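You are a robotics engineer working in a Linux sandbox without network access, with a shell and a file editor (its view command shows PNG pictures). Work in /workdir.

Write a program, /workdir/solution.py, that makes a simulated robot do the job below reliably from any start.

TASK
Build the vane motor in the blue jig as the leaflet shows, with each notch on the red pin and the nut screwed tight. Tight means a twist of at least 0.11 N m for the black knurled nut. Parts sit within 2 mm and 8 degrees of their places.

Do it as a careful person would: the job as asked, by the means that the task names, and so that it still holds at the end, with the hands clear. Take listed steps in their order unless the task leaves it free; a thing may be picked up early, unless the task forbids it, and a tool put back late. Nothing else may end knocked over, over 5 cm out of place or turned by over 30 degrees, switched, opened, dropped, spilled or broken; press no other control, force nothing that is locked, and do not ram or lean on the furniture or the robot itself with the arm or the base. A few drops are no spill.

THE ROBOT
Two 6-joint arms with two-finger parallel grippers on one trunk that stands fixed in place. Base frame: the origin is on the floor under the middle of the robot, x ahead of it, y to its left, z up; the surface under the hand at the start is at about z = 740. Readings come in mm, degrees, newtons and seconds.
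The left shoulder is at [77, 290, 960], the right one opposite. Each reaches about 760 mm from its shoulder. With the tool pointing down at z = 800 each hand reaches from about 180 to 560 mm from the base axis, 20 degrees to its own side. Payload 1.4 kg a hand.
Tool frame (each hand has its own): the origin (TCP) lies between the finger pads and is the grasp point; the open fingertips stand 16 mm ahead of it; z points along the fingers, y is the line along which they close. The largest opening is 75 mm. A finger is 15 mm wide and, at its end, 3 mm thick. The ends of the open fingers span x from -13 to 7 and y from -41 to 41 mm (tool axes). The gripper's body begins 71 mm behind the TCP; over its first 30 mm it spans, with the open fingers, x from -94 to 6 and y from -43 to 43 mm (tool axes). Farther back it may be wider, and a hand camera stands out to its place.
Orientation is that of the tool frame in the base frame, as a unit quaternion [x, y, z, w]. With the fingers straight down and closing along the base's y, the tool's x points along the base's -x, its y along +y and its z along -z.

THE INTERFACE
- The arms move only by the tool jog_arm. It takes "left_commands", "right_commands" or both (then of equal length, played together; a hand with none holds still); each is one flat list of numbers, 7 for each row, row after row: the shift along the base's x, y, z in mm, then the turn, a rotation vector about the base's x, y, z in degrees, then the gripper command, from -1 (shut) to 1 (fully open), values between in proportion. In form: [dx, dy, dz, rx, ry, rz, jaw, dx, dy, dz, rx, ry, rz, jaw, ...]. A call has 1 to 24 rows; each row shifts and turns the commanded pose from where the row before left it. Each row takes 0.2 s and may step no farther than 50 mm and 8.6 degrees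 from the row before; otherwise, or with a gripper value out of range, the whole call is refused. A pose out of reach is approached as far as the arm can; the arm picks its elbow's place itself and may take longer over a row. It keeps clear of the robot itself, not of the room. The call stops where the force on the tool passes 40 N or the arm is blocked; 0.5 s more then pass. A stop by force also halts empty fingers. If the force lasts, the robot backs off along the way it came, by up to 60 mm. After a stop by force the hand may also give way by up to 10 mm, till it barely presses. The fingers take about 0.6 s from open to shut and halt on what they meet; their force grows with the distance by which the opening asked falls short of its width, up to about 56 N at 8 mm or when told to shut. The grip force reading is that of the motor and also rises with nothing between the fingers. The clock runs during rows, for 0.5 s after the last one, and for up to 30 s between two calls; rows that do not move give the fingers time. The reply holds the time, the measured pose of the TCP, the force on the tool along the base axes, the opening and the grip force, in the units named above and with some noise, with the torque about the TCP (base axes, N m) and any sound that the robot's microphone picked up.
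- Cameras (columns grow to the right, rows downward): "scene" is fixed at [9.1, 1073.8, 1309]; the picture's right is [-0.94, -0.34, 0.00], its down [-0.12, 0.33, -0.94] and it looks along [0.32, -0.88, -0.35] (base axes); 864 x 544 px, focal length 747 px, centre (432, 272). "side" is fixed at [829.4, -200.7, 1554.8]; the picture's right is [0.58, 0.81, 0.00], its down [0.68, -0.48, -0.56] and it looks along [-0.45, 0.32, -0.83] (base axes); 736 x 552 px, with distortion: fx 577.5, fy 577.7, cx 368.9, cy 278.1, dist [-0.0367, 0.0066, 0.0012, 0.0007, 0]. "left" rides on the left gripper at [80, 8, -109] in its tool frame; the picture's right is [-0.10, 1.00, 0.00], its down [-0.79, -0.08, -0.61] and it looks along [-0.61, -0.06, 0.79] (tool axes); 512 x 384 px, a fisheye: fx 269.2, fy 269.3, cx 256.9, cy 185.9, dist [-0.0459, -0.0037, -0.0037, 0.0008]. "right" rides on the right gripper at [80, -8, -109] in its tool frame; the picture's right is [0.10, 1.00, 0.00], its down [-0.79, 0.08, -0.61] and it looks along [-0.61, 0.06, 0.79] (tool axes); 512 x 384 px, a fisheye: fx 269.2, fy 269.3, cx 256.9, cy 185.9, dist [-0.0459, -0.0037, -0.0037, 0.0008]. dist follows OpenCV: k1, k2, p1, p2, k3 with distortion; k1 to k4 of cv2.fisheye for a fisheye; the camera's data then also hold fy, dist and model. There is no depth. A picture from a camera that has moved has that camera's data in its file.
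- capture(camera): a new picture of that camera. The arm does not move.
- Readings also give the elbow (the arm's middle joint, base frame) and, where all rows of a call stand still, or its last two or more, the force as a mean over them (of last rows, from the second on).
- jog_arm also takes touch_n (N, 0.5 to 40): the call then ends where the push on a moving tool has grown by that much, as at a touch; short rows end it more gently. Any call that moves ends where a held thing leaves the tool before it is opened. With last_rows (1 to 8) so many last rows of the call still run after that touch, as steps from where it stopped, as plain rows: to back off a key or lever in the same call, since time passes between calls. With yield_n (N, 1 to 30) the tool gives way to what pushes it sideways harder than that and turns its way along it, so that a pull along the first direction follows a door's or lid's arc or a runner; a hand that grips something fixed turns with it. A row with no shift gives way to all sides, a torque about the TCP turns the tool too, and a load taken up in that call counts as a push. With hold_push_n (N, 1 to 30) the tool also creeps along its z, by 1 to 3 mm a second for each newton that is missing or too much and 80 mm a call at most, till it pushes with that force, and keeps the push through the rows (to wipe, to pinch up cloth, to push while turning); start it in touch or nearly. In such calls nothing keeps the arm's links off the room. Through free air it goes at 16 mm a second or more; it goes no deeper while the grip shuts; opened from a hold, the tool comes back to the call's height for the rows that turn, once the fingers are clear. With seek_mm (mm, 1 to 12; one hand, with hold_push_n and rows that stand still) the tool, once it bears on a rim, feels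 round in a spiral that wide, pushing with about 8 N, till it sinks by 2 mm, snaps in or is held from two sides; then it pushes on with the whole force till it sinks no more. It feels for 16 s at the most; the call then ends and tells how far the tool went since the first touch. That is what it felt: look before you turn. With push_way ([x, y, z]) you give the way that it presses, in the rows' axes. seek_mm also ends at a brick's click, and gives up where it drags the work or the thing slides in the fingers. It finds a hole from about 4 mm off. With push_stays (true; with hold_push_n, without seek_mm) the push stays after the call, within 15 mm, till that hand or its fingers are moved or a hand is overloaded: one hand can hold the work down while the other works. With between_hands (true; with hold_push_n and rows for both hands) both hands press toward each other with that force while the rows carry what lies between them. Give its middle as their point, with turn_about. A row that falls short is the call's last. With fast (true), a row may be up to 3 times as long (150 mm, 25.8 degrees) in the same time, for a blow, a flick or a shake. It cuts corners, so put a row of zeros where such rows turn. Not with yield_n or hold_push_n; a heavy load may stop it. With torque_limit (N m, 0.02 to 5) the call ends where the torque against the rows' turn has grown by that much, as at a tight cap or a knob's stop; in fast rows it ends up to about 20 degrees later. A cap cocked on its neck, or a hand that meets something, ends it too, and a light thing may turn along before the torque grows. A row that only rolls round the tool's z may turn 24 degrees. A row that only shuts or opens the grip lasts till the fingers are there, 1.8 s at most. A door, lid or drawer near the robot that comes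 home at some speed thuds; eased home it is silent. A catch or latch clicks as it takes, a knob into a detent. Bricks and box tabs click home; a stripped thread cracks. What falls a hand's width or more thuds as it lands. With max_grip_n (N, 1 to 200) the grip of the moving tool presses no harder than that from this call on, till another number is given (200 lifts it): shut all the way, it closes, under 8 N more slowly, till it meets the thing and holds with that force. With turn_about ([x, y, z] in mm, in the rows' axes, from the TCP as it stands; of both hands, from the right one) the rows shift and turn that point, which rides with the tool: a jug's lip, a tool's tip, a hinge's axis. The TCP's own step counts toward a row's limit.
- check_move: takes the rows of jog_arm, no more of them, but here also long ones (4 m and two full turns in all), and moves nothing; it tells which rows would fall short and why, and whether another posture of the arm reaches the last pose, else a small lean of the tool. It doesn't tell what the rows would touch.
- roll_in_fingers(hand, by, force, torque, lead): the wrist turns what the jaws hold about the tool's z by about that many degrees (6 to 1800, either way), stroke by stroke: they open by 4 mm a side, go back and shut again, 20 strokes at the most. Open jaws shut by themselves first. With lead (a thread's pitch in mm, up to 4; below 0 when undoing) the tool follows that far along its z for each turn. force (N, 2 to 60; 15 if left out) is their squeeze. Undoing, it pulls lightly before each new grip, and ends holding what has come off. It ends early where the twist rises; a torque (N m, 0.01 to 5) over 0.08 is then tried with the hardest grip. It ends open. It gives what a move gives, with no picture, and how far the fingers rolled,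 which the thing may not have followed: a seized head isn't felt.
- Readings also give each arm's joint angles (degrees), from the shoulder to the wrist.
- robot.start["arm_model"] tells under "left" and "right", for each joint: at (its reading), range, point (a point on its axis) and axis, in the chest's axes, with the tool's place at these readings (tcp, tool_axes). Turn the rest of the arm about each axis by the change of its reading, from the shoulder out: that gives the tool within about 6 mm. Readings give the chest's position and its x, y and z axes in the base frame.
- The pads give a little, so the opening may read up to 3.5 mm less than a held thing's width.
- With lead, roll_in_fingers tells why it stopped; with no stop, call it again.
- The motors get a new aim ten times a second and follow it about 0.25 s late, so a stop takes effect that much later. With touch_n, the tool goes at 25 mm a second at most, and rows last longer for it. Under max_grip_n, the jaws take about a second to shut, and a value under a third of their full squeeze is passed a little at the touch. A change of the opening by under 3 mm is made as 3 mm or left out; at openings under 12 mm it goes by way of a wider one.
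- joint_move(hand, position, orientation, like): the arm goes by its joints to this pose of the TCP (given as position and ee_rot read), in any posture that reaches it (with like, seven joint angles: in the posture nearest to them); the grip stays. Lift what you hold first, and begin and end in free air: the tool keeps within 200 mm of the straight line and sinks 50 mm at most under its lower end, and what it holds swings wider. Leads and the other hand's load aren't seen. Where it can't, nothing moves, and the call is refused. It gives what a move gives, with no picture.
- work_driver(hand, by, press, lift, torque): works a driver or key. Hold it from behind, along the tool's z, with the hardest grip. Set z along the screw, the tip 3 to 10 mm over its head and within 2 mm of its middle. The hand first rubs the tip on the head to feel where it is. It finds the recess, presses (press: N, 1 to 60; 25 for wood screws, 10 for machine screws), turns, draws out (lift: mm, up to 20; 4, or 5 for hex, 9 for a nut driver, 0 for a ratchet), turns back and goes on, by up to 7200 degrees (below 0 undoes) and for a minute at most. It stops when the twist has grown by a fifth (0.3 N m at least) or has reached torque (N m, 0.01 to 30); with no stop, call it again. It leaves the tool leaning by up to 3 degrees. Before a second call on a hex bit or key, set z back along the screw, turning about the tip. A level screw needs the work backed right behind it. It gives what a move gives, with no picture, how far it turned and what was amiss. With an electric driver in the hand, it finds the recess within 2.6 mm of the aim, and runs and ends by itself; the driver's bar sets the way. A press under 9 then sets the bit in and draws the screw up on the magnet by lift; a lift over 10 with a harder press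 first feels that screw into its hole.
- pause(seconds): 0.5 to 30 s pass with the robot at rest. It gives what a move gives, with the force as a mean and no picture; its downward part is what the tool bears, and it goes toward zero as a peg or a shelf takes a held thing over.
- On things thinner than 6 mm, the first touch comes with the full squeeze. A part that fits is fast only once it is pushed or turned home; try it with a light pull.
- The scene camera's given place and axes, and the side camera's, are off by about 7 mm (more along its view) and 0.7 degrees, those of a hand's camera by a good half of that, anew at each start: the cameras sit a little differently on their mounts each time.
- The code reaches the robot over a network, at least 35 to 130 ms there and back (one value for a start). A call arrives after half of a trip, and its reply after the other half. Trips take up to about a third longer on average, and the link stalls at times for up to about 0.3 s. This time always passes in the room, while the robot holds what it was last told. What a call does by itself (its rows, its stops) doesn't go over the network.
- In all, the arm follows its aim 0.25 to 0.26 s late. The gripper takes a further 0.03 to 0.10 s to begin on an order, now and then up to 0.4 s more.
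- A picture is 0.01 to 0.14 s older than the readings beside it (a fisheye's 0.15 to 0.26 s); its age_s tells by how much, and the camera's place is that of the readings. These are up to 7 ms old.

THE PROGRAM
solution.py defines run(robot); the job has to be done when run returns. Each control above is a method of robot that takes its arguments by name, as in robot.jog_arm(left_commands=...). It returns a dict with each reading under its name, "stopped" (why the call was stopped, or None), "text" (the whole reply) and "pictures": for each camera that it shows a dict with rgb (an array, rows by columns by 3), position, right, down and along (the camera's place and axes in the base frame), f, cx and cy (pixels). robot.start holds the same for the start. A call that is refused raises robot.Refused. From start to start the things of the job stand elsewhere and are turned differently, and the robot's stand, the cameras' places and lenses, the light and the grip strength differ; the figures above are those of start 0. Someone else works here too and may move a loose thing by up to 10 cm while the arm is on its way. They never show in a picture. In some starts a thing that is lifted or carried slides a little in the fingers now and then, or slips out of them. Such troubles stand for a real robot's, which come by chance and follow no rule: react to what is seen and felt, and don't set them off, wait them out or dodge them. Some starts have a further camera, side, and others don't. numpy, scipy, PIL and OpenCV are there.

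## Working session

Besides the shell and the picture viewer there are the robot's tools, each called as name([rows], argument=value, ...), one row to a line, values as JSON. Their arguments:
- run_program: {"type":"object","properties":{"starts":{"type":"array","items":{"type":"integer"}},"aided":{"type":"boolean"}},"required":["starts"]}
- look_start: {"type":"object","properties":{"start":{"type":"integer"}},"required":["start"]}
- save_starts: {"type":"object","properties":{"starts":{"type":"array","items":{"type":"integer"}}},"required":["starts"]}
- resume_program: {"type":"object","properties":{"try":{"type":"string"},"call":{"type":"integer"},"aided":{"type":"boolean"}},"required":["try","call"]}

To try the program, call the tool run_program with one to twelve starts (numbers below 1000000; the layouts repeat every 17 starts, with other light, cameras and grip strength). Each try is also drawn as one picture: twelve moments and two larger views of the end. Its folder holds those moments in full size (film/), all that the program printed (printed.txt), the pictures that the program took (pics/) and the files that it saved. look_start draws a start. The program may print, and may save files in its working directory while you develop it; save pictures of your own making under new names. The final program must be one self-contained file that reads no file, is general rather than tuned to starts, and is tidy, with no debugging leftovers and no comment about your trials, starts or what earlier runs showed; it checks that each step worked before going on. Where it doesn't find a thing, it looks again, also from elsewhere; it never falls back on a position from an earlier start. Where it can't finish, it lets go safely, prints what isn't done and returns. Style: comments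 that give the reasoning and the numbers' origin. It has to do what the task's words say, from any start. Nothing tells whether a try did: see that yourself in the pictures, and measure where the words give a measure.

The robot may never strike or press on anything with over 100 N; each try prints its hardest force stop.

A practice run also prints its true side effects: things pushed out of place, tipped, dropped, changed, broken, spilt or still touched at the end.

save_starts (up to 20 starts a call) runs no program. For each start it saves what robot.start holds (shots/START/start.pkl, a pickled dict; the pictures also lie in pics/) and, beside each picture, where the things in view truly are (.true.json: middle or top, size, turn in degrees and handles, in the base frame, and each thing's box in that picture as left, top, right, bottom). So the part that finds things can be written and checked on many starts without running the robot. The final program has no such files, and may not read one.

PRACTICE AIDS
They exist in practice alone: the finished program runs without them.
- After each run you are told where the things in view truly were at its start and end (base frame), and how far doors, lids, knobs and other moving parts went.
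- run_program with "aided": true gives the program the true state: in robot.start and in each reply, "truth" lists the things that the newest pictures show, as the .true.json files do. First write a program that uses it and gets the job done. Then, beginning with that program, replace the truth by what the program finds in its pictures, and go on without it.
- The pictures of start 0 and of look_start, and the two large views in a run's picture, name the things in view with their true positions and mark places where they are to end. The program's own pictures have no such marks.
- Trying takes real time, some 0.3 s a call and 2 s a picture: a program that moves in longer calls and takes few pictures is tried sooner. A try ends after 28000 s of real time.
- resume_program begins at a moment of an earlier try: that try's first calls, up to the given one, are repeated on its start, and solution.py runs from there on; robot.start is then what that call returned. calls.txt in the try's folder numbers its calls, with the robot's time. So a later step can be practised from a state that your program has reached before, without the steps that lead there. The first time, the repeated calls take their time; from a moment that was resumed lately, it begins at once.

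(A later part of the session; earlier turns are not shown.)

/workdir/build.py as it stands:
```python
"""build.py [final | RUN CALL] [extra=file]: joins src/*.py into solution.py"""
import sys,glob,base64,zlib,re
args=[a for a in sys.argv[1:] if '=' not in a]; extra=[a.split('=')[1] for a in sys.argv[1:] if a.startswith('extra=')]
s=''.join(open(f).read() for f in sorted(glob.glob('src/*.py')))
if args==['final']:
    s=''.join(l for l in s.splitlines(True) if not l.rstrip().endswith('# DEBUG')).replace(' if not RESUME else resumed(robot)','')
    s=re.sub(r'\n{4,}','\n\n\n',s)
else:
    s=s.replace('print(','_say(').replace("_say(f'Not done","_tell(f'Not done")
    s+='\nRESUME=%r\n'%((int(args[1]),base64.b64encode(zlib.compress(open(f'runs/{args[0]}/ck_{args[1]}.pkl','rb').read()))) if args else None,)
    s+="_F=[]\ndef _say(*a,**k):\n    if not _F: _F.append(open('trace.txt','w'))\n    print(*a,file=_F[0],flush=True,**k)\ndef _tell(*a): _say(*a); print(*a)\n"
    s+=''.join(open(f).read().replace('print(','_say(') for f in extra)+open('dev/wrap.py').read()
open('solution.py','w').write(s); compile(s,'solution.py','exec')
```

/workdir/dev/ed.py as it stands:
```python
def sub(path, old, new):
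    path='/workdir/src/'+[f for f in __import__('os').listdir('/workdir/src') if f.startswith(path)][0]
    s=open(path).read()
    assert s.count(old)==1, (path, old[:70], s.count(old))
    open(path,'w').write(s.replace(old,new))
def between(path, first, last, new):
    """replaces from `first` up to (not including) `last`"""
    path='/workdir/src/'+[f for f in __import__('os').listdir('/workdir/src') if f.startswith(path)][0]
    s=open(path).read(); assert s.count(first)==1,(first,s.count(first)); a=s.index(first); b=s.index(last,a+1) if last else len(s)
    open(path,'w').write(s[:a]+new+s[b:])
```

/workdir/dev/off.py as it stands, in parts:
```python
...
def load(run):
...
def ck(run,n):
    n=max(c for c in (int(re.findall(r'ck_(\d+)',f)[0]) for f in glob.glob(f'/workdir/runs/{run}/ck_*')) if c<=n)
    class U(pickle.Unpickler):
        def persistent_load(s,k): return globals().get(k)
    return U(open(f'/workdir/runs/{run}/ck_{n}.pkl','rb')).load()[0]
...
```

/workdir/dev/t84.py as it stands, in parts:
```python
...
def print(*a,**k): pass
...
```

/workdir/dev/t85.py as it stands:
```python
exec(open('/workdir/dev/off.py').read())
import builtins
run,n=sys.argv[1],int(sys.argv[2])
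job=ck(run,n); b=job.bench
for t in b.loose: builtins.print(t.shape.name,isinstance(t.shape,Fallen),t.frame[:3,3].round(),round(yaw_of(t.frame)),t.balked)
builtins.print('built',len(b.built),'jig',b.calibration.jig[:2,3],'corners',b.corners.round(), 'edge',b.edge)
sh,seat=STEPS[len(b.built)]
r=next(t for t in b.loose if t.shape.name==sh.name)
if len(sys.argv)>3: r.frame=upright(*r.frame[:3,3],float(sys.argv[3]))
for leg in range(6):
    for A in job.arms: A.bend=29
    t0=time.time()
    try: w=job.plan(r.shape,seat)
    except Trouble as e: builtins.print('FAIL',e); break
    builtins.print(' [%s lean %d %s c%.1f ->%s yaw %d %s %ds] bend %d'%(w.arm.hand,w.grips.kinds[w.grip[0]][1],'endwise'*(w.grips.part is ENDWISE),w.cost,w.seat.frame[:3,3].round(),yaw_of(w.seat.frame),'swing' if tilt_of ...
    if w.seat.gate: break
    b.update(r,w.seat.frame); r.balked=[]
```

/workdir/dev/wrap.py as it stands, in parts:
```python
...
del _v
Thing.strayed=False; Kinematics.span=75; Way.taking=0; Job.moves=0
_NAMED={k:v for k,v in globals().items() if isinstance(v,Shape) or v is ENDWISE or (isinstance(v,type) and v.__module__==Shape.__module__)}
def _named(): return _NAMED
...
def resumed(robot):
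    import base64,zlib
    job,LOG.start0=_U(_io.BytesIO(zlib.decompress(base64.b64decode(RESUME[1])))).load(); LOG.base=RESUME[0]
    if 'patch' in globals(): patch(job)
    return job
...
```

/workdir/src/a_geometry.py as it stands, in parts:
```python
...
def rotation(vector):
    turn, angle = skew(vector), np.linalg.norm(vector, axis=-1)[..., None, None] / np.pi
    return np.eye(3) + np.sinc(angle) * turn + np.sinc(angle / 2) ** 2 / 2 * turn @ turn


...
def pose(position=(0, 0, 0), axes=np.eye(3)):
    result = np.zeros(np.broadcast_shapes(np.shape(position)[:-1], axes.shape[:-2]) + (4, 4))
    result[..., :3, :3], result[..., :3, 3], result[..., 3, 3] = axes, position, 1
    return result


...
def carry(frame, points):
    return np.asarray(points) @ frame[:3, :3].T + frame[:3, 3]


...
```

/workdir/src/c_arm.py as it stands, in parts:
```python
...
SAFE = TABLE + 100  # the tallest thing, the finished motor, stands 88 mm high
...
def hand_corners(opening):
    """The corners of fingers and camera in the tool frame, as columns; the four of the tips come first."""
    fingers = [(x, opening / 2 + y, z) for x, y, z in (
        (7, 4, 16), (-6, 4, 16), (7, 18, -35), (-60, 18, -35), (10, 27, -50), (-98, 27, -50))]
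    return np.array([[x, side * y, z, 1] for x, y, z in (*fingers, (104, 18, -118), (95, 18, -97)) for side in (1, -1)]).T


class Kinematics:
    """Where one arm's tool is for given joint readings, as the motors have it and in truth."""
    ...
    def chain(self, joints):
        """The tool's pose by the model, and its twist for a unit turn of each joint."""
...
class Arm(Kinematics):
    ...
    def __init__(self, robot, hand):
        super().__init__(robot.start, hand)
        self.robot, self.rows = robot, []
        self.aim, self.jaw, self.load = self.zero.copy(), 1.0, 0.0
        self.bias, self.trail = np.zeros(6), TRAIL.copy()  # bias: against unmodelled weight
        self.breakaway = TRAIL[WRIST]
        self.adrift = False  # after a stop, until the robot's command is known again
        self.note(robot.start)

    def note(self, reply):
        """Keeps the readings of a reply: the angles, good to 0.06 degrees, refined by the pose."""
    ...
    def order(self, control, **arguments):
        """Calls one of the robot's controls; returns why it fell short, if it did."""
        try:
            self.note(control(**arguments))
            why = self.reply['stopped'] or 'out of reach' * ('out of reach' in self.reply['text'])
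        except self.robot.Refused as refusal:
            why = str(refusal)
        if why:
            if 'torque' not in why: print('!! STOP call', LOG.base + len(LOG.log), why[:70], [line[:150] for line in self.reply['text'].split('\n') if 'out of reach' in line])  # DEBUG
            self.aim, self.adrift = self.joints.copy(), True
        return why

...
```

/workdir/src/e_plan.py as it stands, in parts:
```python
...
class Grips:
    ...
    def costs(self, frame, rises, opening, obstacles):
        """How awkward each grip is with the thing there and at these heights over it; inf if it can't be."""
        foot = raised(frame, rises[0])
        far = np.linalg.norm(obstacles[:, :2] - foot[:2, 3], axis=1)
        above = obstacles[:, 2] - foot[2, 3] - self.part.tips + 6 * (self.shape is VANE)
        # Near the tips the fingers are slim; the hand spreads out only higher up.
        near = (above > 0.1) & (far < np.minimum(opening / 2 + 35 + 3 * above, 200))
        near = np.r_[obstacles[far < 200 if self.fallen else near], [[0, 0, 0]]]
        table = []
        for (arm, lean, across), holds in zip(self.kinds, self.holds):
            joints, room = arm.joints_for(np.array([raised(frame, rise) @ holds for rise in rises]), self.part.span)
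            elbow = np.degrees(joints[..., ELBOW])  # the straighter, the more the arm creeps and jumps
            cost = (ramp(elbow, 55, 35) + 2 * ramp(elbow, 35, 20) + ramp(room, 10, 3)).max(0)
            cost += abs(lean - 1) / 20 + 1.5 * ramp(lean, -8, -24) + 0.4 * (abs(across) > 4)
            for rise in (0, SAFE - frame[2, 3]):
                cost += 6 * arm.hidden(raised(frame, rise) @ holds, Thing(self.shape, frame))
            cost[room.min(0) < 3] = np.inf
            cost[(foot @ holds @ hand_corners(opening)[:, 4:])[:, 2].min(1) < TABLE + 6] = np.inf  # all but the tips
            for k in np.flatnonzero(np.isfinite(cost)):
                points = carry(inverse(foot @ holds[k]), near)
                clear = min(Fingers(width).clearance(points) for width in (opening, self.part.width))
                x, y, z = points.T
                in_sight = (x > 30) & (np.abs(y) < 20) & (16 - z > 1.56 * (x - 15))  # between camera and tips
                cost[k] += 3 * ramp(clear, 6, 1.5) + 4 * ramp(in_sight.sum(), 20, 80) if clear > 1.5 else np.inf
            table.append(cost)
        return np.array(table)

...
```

```bash
cd /workdir && cut -c1-220 runs/037_start230/trace.txt
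```

```text
== rotor call 80 left (0, 1.0)  cost 0.1 at [223. -97.] to [342. 106. 748.] yaws [-7, 73]
   check holder 215 0.86 [-4.7 -0.3  4.9  0.4  0.6  0. ] z 744.9 notch 0.0
   check rotor 194 0.15 [-12.6   7.5  -0.2   0.   -0.   41.5] z 739.8 notch 0.14
Trying again, because the rotor is not where it was.
!! the rotor is not where it was
     rotor [347.5 -59. ] 0.29 [(0.21, 60), (0.16, 50)]  -0.03
     rotor [ 178. -131.] 0.27 [(0.25, 62), (0.15, 23)]  -0.03
     rotor [ 202. -170.] 0.25 [(0.3, 48), (0.32, 54)]  0.06
    fallen rotor [ 202.  -156.5] 1.15 [(0.47, -110), (0.76, 68)] [0.65 0.67] 0.74
    fallen rotor [407.5 -48.5] 0.9 [(0.6, -177), (0.37, 159)] [0.26 0.41] -0.04
    fallen rotor [260.5 -26. ] 0.88 [(0.32, -1), (0.3, 7)] [0.29 0.3 ] -0.36
== rotor off its foot call 90 right (-20, -0.6666666666666667) endwise cost 17.6 at [ 196. -162.] to [ 292. -116.  740.] yaws [-22, 90]
   check holder 263 0.93 [ 5.7  2.2 -5.5 -0.4  0.2  0.1] z 739.4 notch 0.0
   ends 68 0.59 0.41
   ends -111 0.65 0.18
   check rotor 153 0.59 [-0.6  1.  -4.1 -0.   0.   0.4] z 735.9 notch 0.27
   ends 67 0.66 1.59
   ends -113 0.72 0.98
   check rotor 172 0.66 [ 1.1  0.8  0.   0.1 -0.  -1. ] z 735.9 notch 0.36
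   at [-1.3 -1.8  0.7] [-0.1  0.4  0.2]
   gripped 23.3 51.5
   held 119 0.63 [-0.9 -0.2 -0.6 -0.5  0.6  0.6] total [-1.7 -0.2  0.1 -0.6  0.3  0.6]  0.63
  set down [ 2.3  1.2 -2.8  0.6 -0.4 -0.3] [-0.1, 1.4, 3.3] [ 50.  40. 104.  51. 104. -37.]
== rotor off its foot call 103 left (-30, -1.5)  cost 6.1 at [ 294. -115.] to [ 372. -104.  778.] yaws [180, 0]
   check holder 430 0.95 [ 2.3 -2.2  3.4 -0.1 -0.1 -0.3] z 742.8 notch 0.91
   ends -180 0.83 0.87
   ends -1 0.76 0.05
   check rotor 152 0.83 [ 0.5 -2.6  2.4  0.   0.3  0.7] z 739.6 notch 0.55
!! STOP call 108 out of reach ["left hand out of reach, approached as far as the arm can: row 3 (row 3: the arm would meet the robot's body; short by 6.0 mm and 0.0 degrees)"]
Trying again, because the left arm fell short: out of reach.
!! the left arm fell short: out of reach
== rotor off its foot call 110 left (-30, -1.5)  cost 6.1 at [ 295. -117.] to [ 372. -104.  778.] yaws [-180, 0]
   check holder 426 0.93 [-1.2 -0.9  0.5  0.4  0.   0. ] z 743.3 notch 0.91
   ends 180 0.58 0.88
   ends 2 0.67 0.1
   check rotor 151 0.58 [-1.   0.8  2.2  0.   0.2 -0.8] z 741.8 notch 0.41
!! STOP call 113 out of reach ["left hand out of reach, approached as far as the arm can: row 3 (row 3: the arm would meet the robot's body; short by 8.0 mm and 0.0 degrees)"]
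Trying again, because the left arm fell short: out of reach.
!! the left arm fell short: out of reach
== rotor off its foot call 115 left (-30, -1.5)  cost 6.1 at [ 294. -117.] to [ 372. -104.  778.] yaws [180, 0]
   check holder 422 0.95 [ 0.9  1.  -0.4  0.2 -0.1  0. ] z 742.9 notch 0.91
   ends -180 0.79 1.03
   ends 0 0.74 0.01
   check rotor 151 0.79 [ 1.  -0.5 -2.   0.   0.3  0.6] z 739.8 notch 0.77
!! STOP call 118 out of reach ["left hand out of reach, approached as far as the arm can: row 3 (row 3: the arm would meet the robot's body; short by 5.0 mm and 0.0 degrees)"]
Trying again, because the left arm fell short: out of reach.
!! the left arm fell short: out of reach
== rotor off its foot call 120 left (-30, -1.5)  cost 6.1 at [ 295. -117.] to [ 372. -104.  778.] yaws [-180, 0]
   check holder 426 0.94 [ 0.7  0.5  0.3  0.  -0.1  0.2] z 743.1 notch 0.91
   ends 180 0.69 1.54
   ends -1 0.72 0.01
   check rotor 151 0.69 [ 0.7  0.9  2.3  0.   0.5 -0.3] z 742.1 notch 0.73
!! STOP call 123 out of reach ["left hand out of reach, approached as far as the arm can: row 3 (row 3: the arm would meet the robot's body; short by 6.0 mm and 0.0 degrees)"]
Trying again, because the left arm fell short: out of reach.
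!! the left arm fell short: out of reach
== rotor off its foot call 125 left (-30, -1.5)  cost 6.1 at [ 295. -116.] to [ 372. -104.  778.] yaws [180, 0]
   check holder 425 0.96 [ 0.5  0.2 -0.3 -0.1 -0.   0. ] z 742.8 notch 0.91
   ends -180 0.81 1.14
   ends 0 0.75 0.04
   check rotor 151 0.81 [ 0.7 -0.  -2.9 -0.   0.3  0.5] z 739.2 notch 0.5
!! STOP call 128 out of reach ["left hand out of reach, approached as far as the arm can: row 4 (row 4: the arm would meet the robot's body; short by 14.0 mm and 0.0 degrees)"]
Trying again, because the left arm fell short: out of reach.
!! the left arm fell short: out of reach
== rotor off its foot call 130 left (-30, -1.5)  cost 6.1 at [ 296. -116.] to [ 372. -104.  778.] yaws [-180, 0]
   check holder 430 0.95 [-0.2  0.4  0.1  0.2  0.   0. ] z 742.9 notch 0.91
   ends -179 0.69 1.09
   ends 0 0.65 0.09
   check rotor 151 0.69 [0.2 1.1 3.7 0.  0.2 0.1] z 743.0 notch 0.73
!! STOP call 133 out of reach ["left hand out of reach, approached as far as the arm can: row 3 (row 3: the arm would meet the robot's body; short by 10.0 mm and 0.0 degrees)"]
Trying again, because the left arm fell short: out of reach.
!! the left arm fell short: out of reach
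== rotor off its foot call 135 left (-30, -1.5)  cost 6.1 at [ 296. -115.] to [ 372. -104.  778.] yaws [-179, 0]
   check holder 420 0.95 [ 0.2 -0.3  0.2  0.3 -0.2 -0.1] z 743.1 notch 0.91
   ends -180 0.8 1.51
   ends 0 0.7 0.04
   check rotor 152 0.8 [-0.2 -1.2 -2.1  0.   0.2 -0.3] z 740.9 notch 0.73
!! STOP call 138 out of reach ["left hand out of reach, approached as far as the arm can: row 3 (row 3: the arm would meet the robot's body; short by 15.0 mm and 0.0 degrees)"]
Trying again, because the left arm fell short: out of reach.
!! the left arm fell short: out of reach
== rotor off its foot call 140 left (-30, -1.5)  cost 6.1 at [ 296. -116.] to [ 372. -104.  778.] yaws [-180, 0]
   check holder 420 0.94 [-0.8 -1.   0.   0.1  0.  -0. ] z 743.1 notch 0.91
   ends -180 0.78 0.72
   ends 0 0.72 0.01
   check rotor 152 0.78 [-0.8 -0.9 -1.7  0.   0.3  0.2] z 739.1 notch 0.41
!! STOP call 143 out of reach ["left hand out of reach, approached as far as the arm can: row 3 (row 3: the arm would meet the robot's body; short by 9.0 mm and 0.0 degrees)"]
Trying again, because the left arm fell short: out of reach.
!! the left arm fell short: out of reach
== rotor off its foot call 145 left (-30, -1.5)  cost 6.1 at [ 295. -117.] to [ 372. -104.  778.] yaws [-180, 0]
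   check holder 407 0.96 [-1.1 -0.7 -0.  -0.2 -0.3 -0.3] z 743.1 notch 0.91
   ends 180 0.79 1.09
   ends -1 0.73 0.03
   check rotor 152 0.79 [-1.7 -0.5 -0.   0.   0.2 -0.7] z 739.1 notch 0.45
!! STOP call 148 out of reach ["left hand out of reach, approached as far as the arm can: row 2 (row 2: the arm would meet the robot's body; short by 6.0 mm and 0.0 degrees)"]
Trying again, because the left arm fell short: out of reach.
!! the left arm fell short: out of reach
== rotor off its foot call 150 left (-30, -1.5)  cost 6.1 at [ 294. -118.] to [ 372. -104.  778.] yaws [180, 0]
   check holder 428 0.95 [ 0.  -0.4  0.3  0.2  0.   0.1] z 743.4 notch 0.91
   ends 180 0.76 0.8
   ends 0 0.72 0.01
   check rotor 151 0.76 [0.2 0.  1.2 0.  0.2 0. ] z 740.3 notch 0.68
!! STOP call 153 out of reach ["left hand out of reach, approached as far as the arm can: row 3 (row 3: the arm would meet the robot's body; short by 18.0 mm and 0.0 degrees)"]
Trying again, because the left arm fell short: out of reach.
!! the left arm fell short: out of reach
== rotor off its foot call 155 left (-30, -1.5)  cost 6.1 at [ 294. -118.] to [ 372. -104.  778.] yaws [180, 0]
   check holder 426 0.96 [ 1.5  1.6 -0.5  0.1 -0.1  0.3] z 742.9 notch 0.91
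   ends 180 0.78 0.83
   ends 0 0.78 0.02
   check rotor 151 0.78 [ 2.1  1.2 -1.1  0.   0.2  0.2] z 739.2 notch 0.45
!! STOP call 158 out of reach ["left hand out of reach, approached as far as the arm can: row 3 (row 3: the arm would meet the robot's body; short by 12.0 mm and 0.0 degrees)"]
Trying again, because the left arm fell short: out of reach.
!! the left arm fell short: out of reach
== rotor off its foot call 160 left (-30, -1.5)  cost 6.1 at [ 296. -116.] to [ 372. -104.  778.] yaws [180, 0]
   check holder 427 0.95 [0.6 0.4 0.3 0.2 0.  0.1] z 743.2 notch 0.91
   ends -180 0.66 0.34
   ends 1 0.64 0.12
   check rotor 151 0.66 [ 0.8  2.   1.1 -0.   0.2  0.6] z 740.3 notch 0.5
!! STOP call 163 out of reach ["left hand out of reach, approached as far as the arm can: row 3 (row 3: the arm would meet the robot's body; short by 9.0 mm and 0.0 degrees)"]
Not done: fit the rotor, fit the cylinder, fit the vane, fit the vane, fit the vane, fit the vane, fit the upper plate, fit the bearing, fit the nut, tighten the nut. Stopped because the left arm fell short: out of reach
```

```bash
cd /workdir && cat > dev/t86.py <<'E'
exec(open('/workdir/dev/off.py').read())
st,log,notes=pickle.load(open('/workdir/runs/037_start230/log.pkl','rb'))
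job=ck('037_start230',103); A=job.arms[0]
for i,(name,k,r) in enumerate(log):
    if 'out of reach' in r.get('text',''):
        A.note(r); q=A.joints
        turns, pivots = rotation(A.axes * (q - A.zero)[..., None]), A.pivots[..., None]
        links = pose((pivots - turns @ pivots)[..., 0], turns)
        fr=list(itertools.accumulate(links,np.matmul))
        print(i+81,np.degrees(q).round(),[carry(f,p).round() for f,p in zip(fr,A.pivots)],A.chain(q)[0][:3,3].round(), r['left_elbow'])
print(r['text'][:1500])
E
python3 dev/t86.py | cut -c1-330
```

```text
108 [  75.   42.   90.   38.  117. -107.] [array([ 60., 300., 919.]), array([ 65., 281., 960.]), array([ 110.,  110., 1156.]), array([ 166., -105., 1037.]), array([ 179., -156.,  971.]), array([ 186., -120.,  933.])] [ 286. -125.  838.] [108.8, 109.9, 1156.1]
113 [  76.   43.   90.   37.  117. -107.] [array([ 60., 300., 919.]), array([ 65., 281., 960.]), array([ 110.,  106., 1153.]), array([ 165., -108., 1032.]), array([ 178., -158.,  966.]), array([ 185., -122.,  928.])] [ 286. -127.  834.] [110.0, 106.0, 1152.9]
118 [  76.   42.   90.   38.  117. -107.] [array([ 60., 300., 919.]), array([ 65., 281., 960.]), array([ 109.,  109., 1156.]), array([ 164., -107., 1037.]), array([ 177., -157.,  971.]), array([ 184., -121.,  933.])] [ 285. -126.  839.] [109.0, 109.1, 1156.0]
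123 [  76.   43.   90.   37.  117. -107.] [array([ 60., 300., 919.]), array([ 65., 281., 960.]), array([ 110.,  106., 1153.]), array([ 164., -106., 1029.]), array([ 177., -156.,  963.]), array([ 184., -120.,  925.])] [ 285. -124.  831.] [110.1, 106.0, 1153.0]
128 [  76.   43.   90.   37.  117. -107.] [array([ 60., 300., 919.]), array([ 65., 281., 960.]), array([ 110.,  107., 1154.]), array([ 165., -107., 1031.]), array([ 178., -157.,  965.]), array([ 185., -121.,  927.])] [ 286. -125.  833.] [110.0, 107.1, 1153.9]
133 [  75.   43.   90.   37.  117. -107.] [array([ 60., 300., 919.]), array([ 65., 281., 960.]), array([ 110.,  107., 1154.]), array([ 165., -106., 1031.]), array([ 178., -156.,  965.]), array([ 185., -120.,  927.])] [ 286. -124.  833.] [109.9, 108.0, 1154.1]
138 [  75.   42.   90.   38.  117. -107.] [array([ 60., 300., 919.]), array([ 65., 281., 960.]), array([ 110.,  108., 1155.]), array([ 165., -106., 1034.]), array([ 178., -156.,  968.]), array([ 185., -119.,  930.])] [ 286. -124.  836.] [110.0, 108.0, 1154.9]
143 [  76.   42.   89.   39.  117. -107.] [array([ 60., 300., 919.]), array([ 65., 281., 960.]), array([ 110.,  108., 1155.]), array([ 165., -108., 1038.]), array([ 178., -158.,  971.]), array([ 185., -121.,  934.])] [ 286. -125.  839.] [110.0, 108.1, 1154.8]
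148 [  76.   42.   89.   40.  117. -107.] [array([ 60., 300., 919.]), array([ 65., 281., 960.]), array([ 109.,  110., 1156.]), array([ 165., -108., 1041.]), array([ 177., -157.,  974.]), array([ 184., -120.,  937.])] [ 285. -124.  842.] [108.8, 109.9, 1156.0]
153 [  76.   42.   89.   39.  117. -107.] [array([ 60., 300., 919.]), array([ 65., 281., 960.]), array([ 109.,  109., 1156.]), array([ 164., -108., 1040.]), array([ 177., -158.,  974.]), array([ 184., -122.,  936.])] [ 285. -127.  841.] [109.0, 108.8, 1156.3]
158 [  76.   43.   90.   37.  117. -107.] [array([ 60., 300., 919.]), array([ 65., 281., 960.]), array([ 110.,  106., 1153.]), array([ 165., -108., 1031.]), array([ 178., -158.,  965.]), array([ 185., -122.,  927.])] [ 286. -127.  833.] [110.1, 106.1, 1153.0]
163 [  75.   43.   90.   37.  117. -107.] [array([ 60., 300., 919.]), array([ 65., 281., 960.]), array([ 110.,  107., 1153.]), array([ 165., -106., 1030.]), array([ 178., -157.,  964.]), array([ 185., -120.,  926.])] [ 286. -125.  831.] [110.0, 107.1, 1152.9]
clock: 375.3
left_position: [260.4, 326.9, 948.2]
left_ee_rot: [0.006, 1.0, -0.023, 0.015]
left_ft_force: [2.4, -0.7, 0.8]
left_mean force: [2.9, -0.19, 1.13]
left_ft_torque: [0.03, -0.01, -0.05]
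left_grip_width: 53.0
left_finger_force: 0.1
left_joint angles: [-8.1, -6.5, 0.0, 117.6, 67.5, 87.2, -8.7]
left_elbow: [50.0, 299.0, 1222.0]
right_position: [254.8, -336.5, 949.7]
right_ee_rot: [0.019, 1.0, -0.005, -0.006]
right_ft_force: [0.6, -0.3, 0.1]
right_mean force: [0.51, -0.17, 0.17]
right_ft_torque: [-0.05, -0.04, 0.02]
right_grip_width: 75.0
right_finger_force: 0.1
right_joint angles: [-8.7, -5.5, 0.0, 116.9, 69.3, 90.7, -6.4]
right_elbow: [54.9, -299.1, 1222.9]
left joints allow a turn about the tool's z of: [110.0, -140.0]
chest position: [0.0, 0.0, 960.2]
chest axes: [[1.0, 0.0, 0.0], [0.0, 1.0, 0.0], [0.0, 0.0, 1.0]]
```

View /workdir/runs/037_start230/film.png

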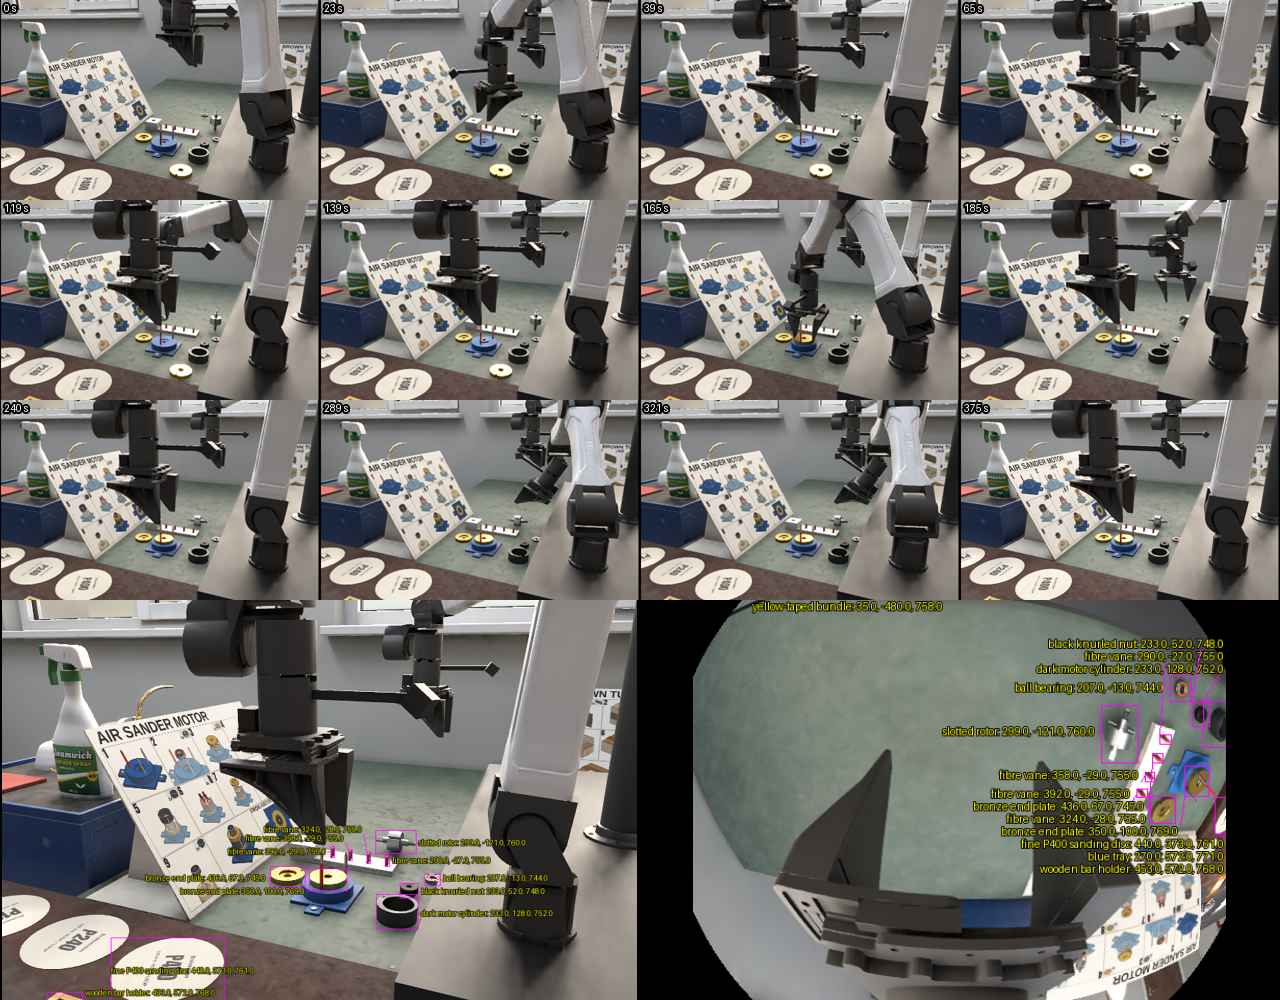

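```bash
cd /workdir && python3 - <<'E'
exec(open('dev/ed.py').read())
sub('c','''    """The corners of fingers and camera in the tool frame, as columns; the four of the tips come first."""''',
 '''    """The corners of fingers, body and camera in the tool frame, as columns; the four of the tips come first."""''')
sub('c','''    return np.array([[x, side * y, z, 1] for x, y, z in (*fingers, (104, 18, -118), (95, 18, -97)) for side in (1, -1)]).T''',
'''    fixed = [(-96, 43, -88), (104, 18, -118), (95, 18, -97)]
    return np.array([[x, side * y, z, 1] for x, y, z in fingers + fixed for side in (1, -1)]).T''')
sub('c','''        self.adrift = False  # after a stop, until the robot's command is known again
''','''        self.adrift = False  # after a stop, until the robot's command is known again
        self.refused = []    # joint aims that the robot would not go to
''')
sub('c','''            self.aim, self.adrift = self.joints.copy(), True
        return why''','''            self.refused += [self.aim] * (why == 'out of reach')
            self.aim, self.adrift = self.joints.copy(), True
        return why''')
sub('e','''            for rise in (0, SAFE - frame[2, 3]):
''','''            cost += 6 * sum((np.abs(joints - aim).max(-1) < 0.25).any(0) for aim in arm.refused)
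            for rise in (0, SAFE - frame[2, 3]):
''')
s=open('dev/wrap.py').read().replace("Job.moves=0\n","Job.moves=0\n")
s=s.replace("    if 'patch' in globals()","    for a in job.arms: a.refused=getattr(a,'refused',[])\n    if 'patch' in globals()")
open('dev/wrap.py','w').write(s)
s=open('dev/off.py').read().replace("Kinematics.span=75\n","Kinematics.span=75; Kinematics.refused=[]\n")
open('dev/off.py','w').write(s)
E
export OMP_NUM_THREADS=1 OPENBLAS_NUM_THREADS=1
(timeout 500 python3 dev/t85.py 037_start230 103 > /tmp/a.txt 2>&1 & timeout 500 python3 dev/t85.py 034_start213 87 -62 > /tmp/b.txt 2>&1; wait); cut -c1-200 /tmp/a.txt /tmp/b.txt | grep -E '^ \[|FAIL|Error'; python3 build.py 037_start230 103
```

```text
 [ 459.  249.  816.]] edge 284.5
 [right lean 0  c9.2 ->[ 352. -104.  740.] yaw -90 stop 7s] bend 29 [0, 90]
 [right lean -30  c6.1 ->[ 372. -104.  778.] yaw 0 swing 4s] bend 29 [-90, 0]
 [right lean 8  c1.0 ->[342. 106. 748.] yaw 90 jig 1s] bend 29 [-72, 109]
 [ 459.  250.  816.]] edge 286.0
 [right lean -30 endwise c15.9 ->[ 292. -116.  740.] yaw 0 stop 7s] bend 29 [28, 90]
 [right lean -30  c6.1 ->[ 372. -104.  778.] yaw 0 swing 4s] bend 29 [0, 0]
 [left lean 8  c1.0 ->[343. 106. 748.] yaw -179 jig 1s] bend 29 [-108, 72]
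```

resume_program(try="037_start230", call=103, aided=true)

```text
start 230: the program ran to its end; ended at 877 s after 317 calls; force stops 0; side effects: none; picture: runs/038_start230/film.png
truly, at the start (base frame, mm): ball bearing middle [298.0, -234.0, 744.0], turned 157.0 degrees; bronze end plate middle [258.0, 215.0, 745.0], turned -97.0 degrees; ball bearing middle [207.0, -13.0, 744.0], turned 155.0 degrees; bronze end plate middle [436.0, 67.0, 745.0], turned 48.0 degrees; dark motor cylinder middle [233.0, 128.0, 752.0], turned 156.0 degrees; slotted rotor middle [228.0, -102.0, 778.0], turned -169.0 degrees; fibre vane middle [392.0, -29.0, 755.0], turned -91.0 degrees; fibre vane middle [358.0, -29.0, 755.0], turned -91.0 degrees; fibre vane middle [324.0, -28.0, 755.0], turned -91.0 degrees; fibre vane middle [290.0, -27.0, 755.0], turned -91.0 degrees; black knurled nut middle [233.0, 52.0, 748.0], turned 56.0 degrees; nylon parts holder middle [370.0, -29.0, 756.0], turned 89.0 degrees; leaflet middle [599.0, 42.0, 873.0], turned -89.0 degrees; fine P400 sanding disc middle [440.0, 373.0, 761.0], turned 115.0 degrees
truly, at the end (base frame, mm): bronze end plate middle [350.0, 100.0, 769.0], turned -90.0 degrees; ball bearing middle [350.0, 100.0, 807.0], turned -112.0 degrees; bronze end plate middle [350.0, 100.0, 803.0], turned -90.0 degrees; dark motor cylinder middle [350.0, 100.0, 786.0], turned -90.0 degrees; slotted rotor middle [350.0, 100.0, 786.0], turned -94.0 degrees; fibre vane middle [364.0, 99.0, 785.0], turned -4.0 degrees; fibre vane middle [349.0, 85.0, 785.0], turned -95.0 degrees; fibre vane middle [334.0, 101.0, 785.0], turned 176.0 degrees; fibre vane middle [351.0, 115.0, 785.0], turned 85.0 degrees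; black knurled nut middle [350.0, 100.0, 819.0], turned 142.0 degrees; fine P400 sanding disc middle [440.0, 373.0, 761.0], turned 115.0 degrees; blue tray middle [270.0, 572.0, 771.0], turned -90.0 degrees; yellow-taped bundle middle [35.0, -480.0, 758.0], turned -179.0 degrees; wooden bar holder middle [453.0, 572.0, 768.0], turned -90.0 degrees; medium P240 sanding disc middle [585.0, 369.0, 761.0], turned 95.0 degrees; nylon parts holder middle [369.0, -29.0, 756.0], turned 89.0 degrees
calls 317 cpu 64
```

```bash
cd /workdir && grep -E '^==|^!!|set down' runs/038_start230/trace.txt | cut -c1-170 | head -12; grep -n '^==' runs/034_start213/trace.txt | tail -2 | cut -c1-150; python3 build.py 034_start213 77
```

```text
== rotor off its foot call 103 right (0, 1.0)  cost 9.2 at [ 294. -115.] to [ 352. -104.  740.] yaws [0, 90]
  set down [ 1.8 -0.1 -1.8  0.3 -0.4  0.2] [-0.3, 0.0, 3.4] [ 38.  37. 107.  35.  91. -51.]
== rotor off its foot call 115 right (-30, -1.5)  cost 6.1 at [ 354. -104.] to [ 372. -104.  778.] yaws [-90, 0]
  set down [ 1.8 -1.3 -1.8 -0.5 -0.6 -0.2] [-1.7, -1.4, 3.5] [ 50.  26. 153. -48. 133.  31.]
== rotor call 128 right (8, 1.6666666666666665)  cost 1.0 at [ 354. -105.] to [342. 106. 748.] yaws [18, 109]
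== cylinder call 154 left (0, 1.0)  cost 3.2 at [225. 133.] to [352. 232. 740.] yaws [43, 66]
  set down [-0.8  0.1  1.9  0.1  0.  -0.2] [-0.8, 0.4, 9.0] [  5.  28. 124.  27.  87.  70.]
== cylinder call 166 left (0, 1.0)  cost 0.1 at [351. 232.] to [342. 106. 774.] yaws [-18, 73]
== vane call 185 left (0, 3)  cost 0.9 at [351. -25.] to [342.  91. 774.] yaws [-90, -89]
== vane call 204 left (0, 3)  cost 0.9 at [386. -22.] to [356. 106. 774.] yaws [-90, 0]
== vane call 221 left (0, 3)  cost 2.3 at [284. -22.] to [341. 120. 774.] yaws [-90, 91]
== vane call 238 right (24, -5)  cost 4.3 at [317. -22.] to [327. 106. 774.] yaws [90, 1]
62:== lower plate call 57 left (0, 1.0) cost 0.1 at [248. 221.] to [343. 106. 764.] yaws [-96, -90]
85:== rotor call 77 left (0, 1.0) cost 0.1 at [224. -97.] to [343. 106. 748.] yaws [-6, 72]
```

resume_program(try="034_start213", call=77, aided=true)

```text
start 213: the program ran to its end; ended at 234 s after 14 calls; force stops 0; side effects: none; picture: runs/039_start213/film.png
truly, at the start (base frame, mm): ball bearing middle [298.0, -234.0, 744.0], turned 157.0 degrees; bronze end plate middle [258.0, 215.0, 745.0], turned -97.0 degrees; ball bearing middle [207.0, -13.0, 744.0], turned 155.0 degrees; bronze end plate middle [436.0, 68.0, 745.0], turned 48.0 degrees; dark motor cylinder middle [233.0, 128.0, 752.0], turned 156.0 degrees; slotted rotor middle [229.0, -102.0, 778.0], turned -169.0 degrees; fibre vane middle [392.0, -29.0, 755.0], turned -91.0 degrees; fibre vane middle [358.0, -28.0, 755.0], turned -91.0 degrees; fibre vane middle [324.0, -28.0, 755.0], turned -91.0 degrees; fibre vane middle [290.0, -27.0, 755.0], turned -91.0 degrees; black knurled nut middle [233.0, 52.0, 748.0], turned 56.0 degrees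; nylon parts holder middle [370.0, -29.0, 756.0], turned 89.0 degrees; leaflet middle [599.0, 43.0, 873.0], turned -89.0 degrees; fine P400 sanding disc middle [440.0, 373.0, 761.0], turned 115.0 degrees; medium P240 sanding disc middle [585.0, 369.0, 761.0], turned 95.0 degrees
truly, at the end (base frame, mm): ball bearing middle [350.0, 100.0, 765.0], turned -112.0 degrees; bronze end plate middle [350.0, 99.0, 769.0], turned -91.0 degrees; ball bearing middle [215.0, 2.0, 744.0], turned 164.0 degrees; bronze end plate middle [436.0, 68.0, 745.0], turned 48.0 degrees; dark motor cylinder middle [233.0, 128.0, 752.0], turned 156.0 degrees; slotted rotor middle [187.0, -37.0, 760.0], turned -154.0 degrees; fibre vane middle [392.0, -29.0, 755.0], turned -91.0 degrees; fibre vane middle [358.0, -28.0, 755.0], turned -91.0 degrees; fibre vane middle [324.0, -28.0, 755.0], turned -91.0 degrees; fibre vane middle [290.0, -27.0, 755.0], turned -91.0 degrees; black knurled nut middle [233.0, 52.0, 748.0], turned 56.0 degrees; fine P400 sanding disc middle [440.0, 373.0, 761.0], turned 115.0 degrees; blue tray middle [270.0, 572.0, 771.0], turned -90.0 degrees; yellow-taped bundle middle [35.0, -480.0, 758.0], turned -179.0 degrees; wooden bar holder middle [453.0, 572.0, 768.0], turned -90.0 degrees; medium P240 sanding disc middle [585.0, 369.0, 761.0], turned 95.0 degrees
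Not done: fit the rotor, fit the cylinder, fit the vane, fit the vane, fit the vane, fit the vane, fit the upper plate, fit the bearing, fit the nut, tighten the nut. Stopped because no arm can bring the rotor to the jig.
calls 14 cpu 35
```

```bash
cd /workdir && cut -c1-220 runs/039_start213/trace.txt; ls runs/039_start213/ runs/039_start213/pics; cat dev/t51.py
```

```text
== rotor call 77 left (0, 1.0)  cost 0.1 at [224. -97.] to [343. 106. 748.] yaws [-6, 72]
   check holder 75 0.76 [ 3.2 -3.6 -1.2 -0.1 -0.1 -1.2] z 738.8 notch 0.0
   check rotor 187 0.29 [-13.6   1.5  -0.2   0.   -0.   58.5] z 739.8 notch 0.31
Trying again, because the rotor is not where it was.
!! the rotor is not where it was
     rotor [347.5 -59. ] 0.29 [(0.35, 50), (0.28, 57)]  0.1
     rotor [257.5 -45.5] 0.28 [(0.24, 10), (0.4, 50)]  0.1
     rotor [ 173.5 -197. ] 0.27 [(0.29, 49), (0.43, 61)]  0.13
    fallen rotor [184. -35.] 1.11 [(0.8, -62), (0.75, -64)] [0.75 0.76] 1.01
    fallen rotor [275.5 -24.5] 1.0 [(0.49, 3), (0.46, -1)] [0.42 0.41] -0.01
    fallen rotor [406. -50.] 0.9 [(0.39, 1), (0.57, -175)] [0.42 0.44] 0.06
== rotor off its foot call 87 right (-30, -1.5) endwise cost 15.9 at [181. -29.] to [ 292. -116.  740.] yaws [26, 90]
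   check holder 27 0.53 [-6.8  2.6  0.2  0.   0.1 -0.4] z 738.9 notch 0.0
   check bearing 211 0.46 [ 6.5 16.2 -1.  -0.  -0.   0. ] z 739.0 notch 0.49
   ends -62 0.66 0.86
   ends 117 0.66 0.06
   check rotor 143 0.66 [-1.5 -1.6 -0.4  0.   0.   1.6] z 739.6 notch 0.77
Trying again, because no arm can bring the rotor to the jig.
!! no arm can bring the rotor to the jig
Not done: fit the rotor, fit the cylinder, fit the vane, fit the vane, fit the vane, fit the vane, fit the upper plate, fit the bearing, fit the nut, tighten the nut. Stopped because no arm can bring the rotor to the jig
runs/039_start213/:
calls.txt
ck_77.pkl
ck_87.pkl
ck_90.pkl
film
film.png
log.pkl
pics
printed.txt
solution.py
trace.txt

runs/039_start213/pics:
095_left.json
095_left.png
097_left.json
097_left.png
102_right.json
102_right.png
105_right.json
105_right.png
107_right.json
107_right.png
110_right.json
110_right.png
exec(open('/workdir/dev/off.py').read())
# t51.py RUN call... : raw pictures side by side
run=sys.argv[1]; st,log,notes=pickle.load(open(f'/workdir/runs/{run}/log.pkl','rb')); ims=[]
for c in map(int,sys.argv[2:]):
    while log[c-1][0]!='capture': c+=1
    k,r=log[c-1][1:]; im=r['pictures'][k['camera']]['rgb'][:300].copy(); cv2.putText(im,str(c),(5,20),0,.6,(255,255,0),2); ims.append(im)
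save(ims,min(3,len(ims)))
```

```bash
cd /workdir && python3 - <<'E'
import cv2,numpy as np
ims=[cv2.imread(f'runs/039_start213/pics/{n}.png')[:300] for n in ('095_left','102_right','105_right','110_right')]
ims=[cv2.resize(i,None,fx=1.5,fy=1.5,interpolation=cv2.INTER_CUBIC) for i in ims]
cv2.imwrite('pics/f.png',np.vstack([np.hstack(ims[:2]),np.hstack(ims[2:])]))
E
grep -i bearing runs/034_start213/printed.txt | cut -c1-300 | head -3
```

```text
Not done: fit the rotor, fit the cylinder, fit the vane, fit the vane, fit the vane, fit the vane, fit the upper plate, fit the bearing, fit the nut, tighten the nut. Stopped because no arm can bring the rotor to the jig.
```

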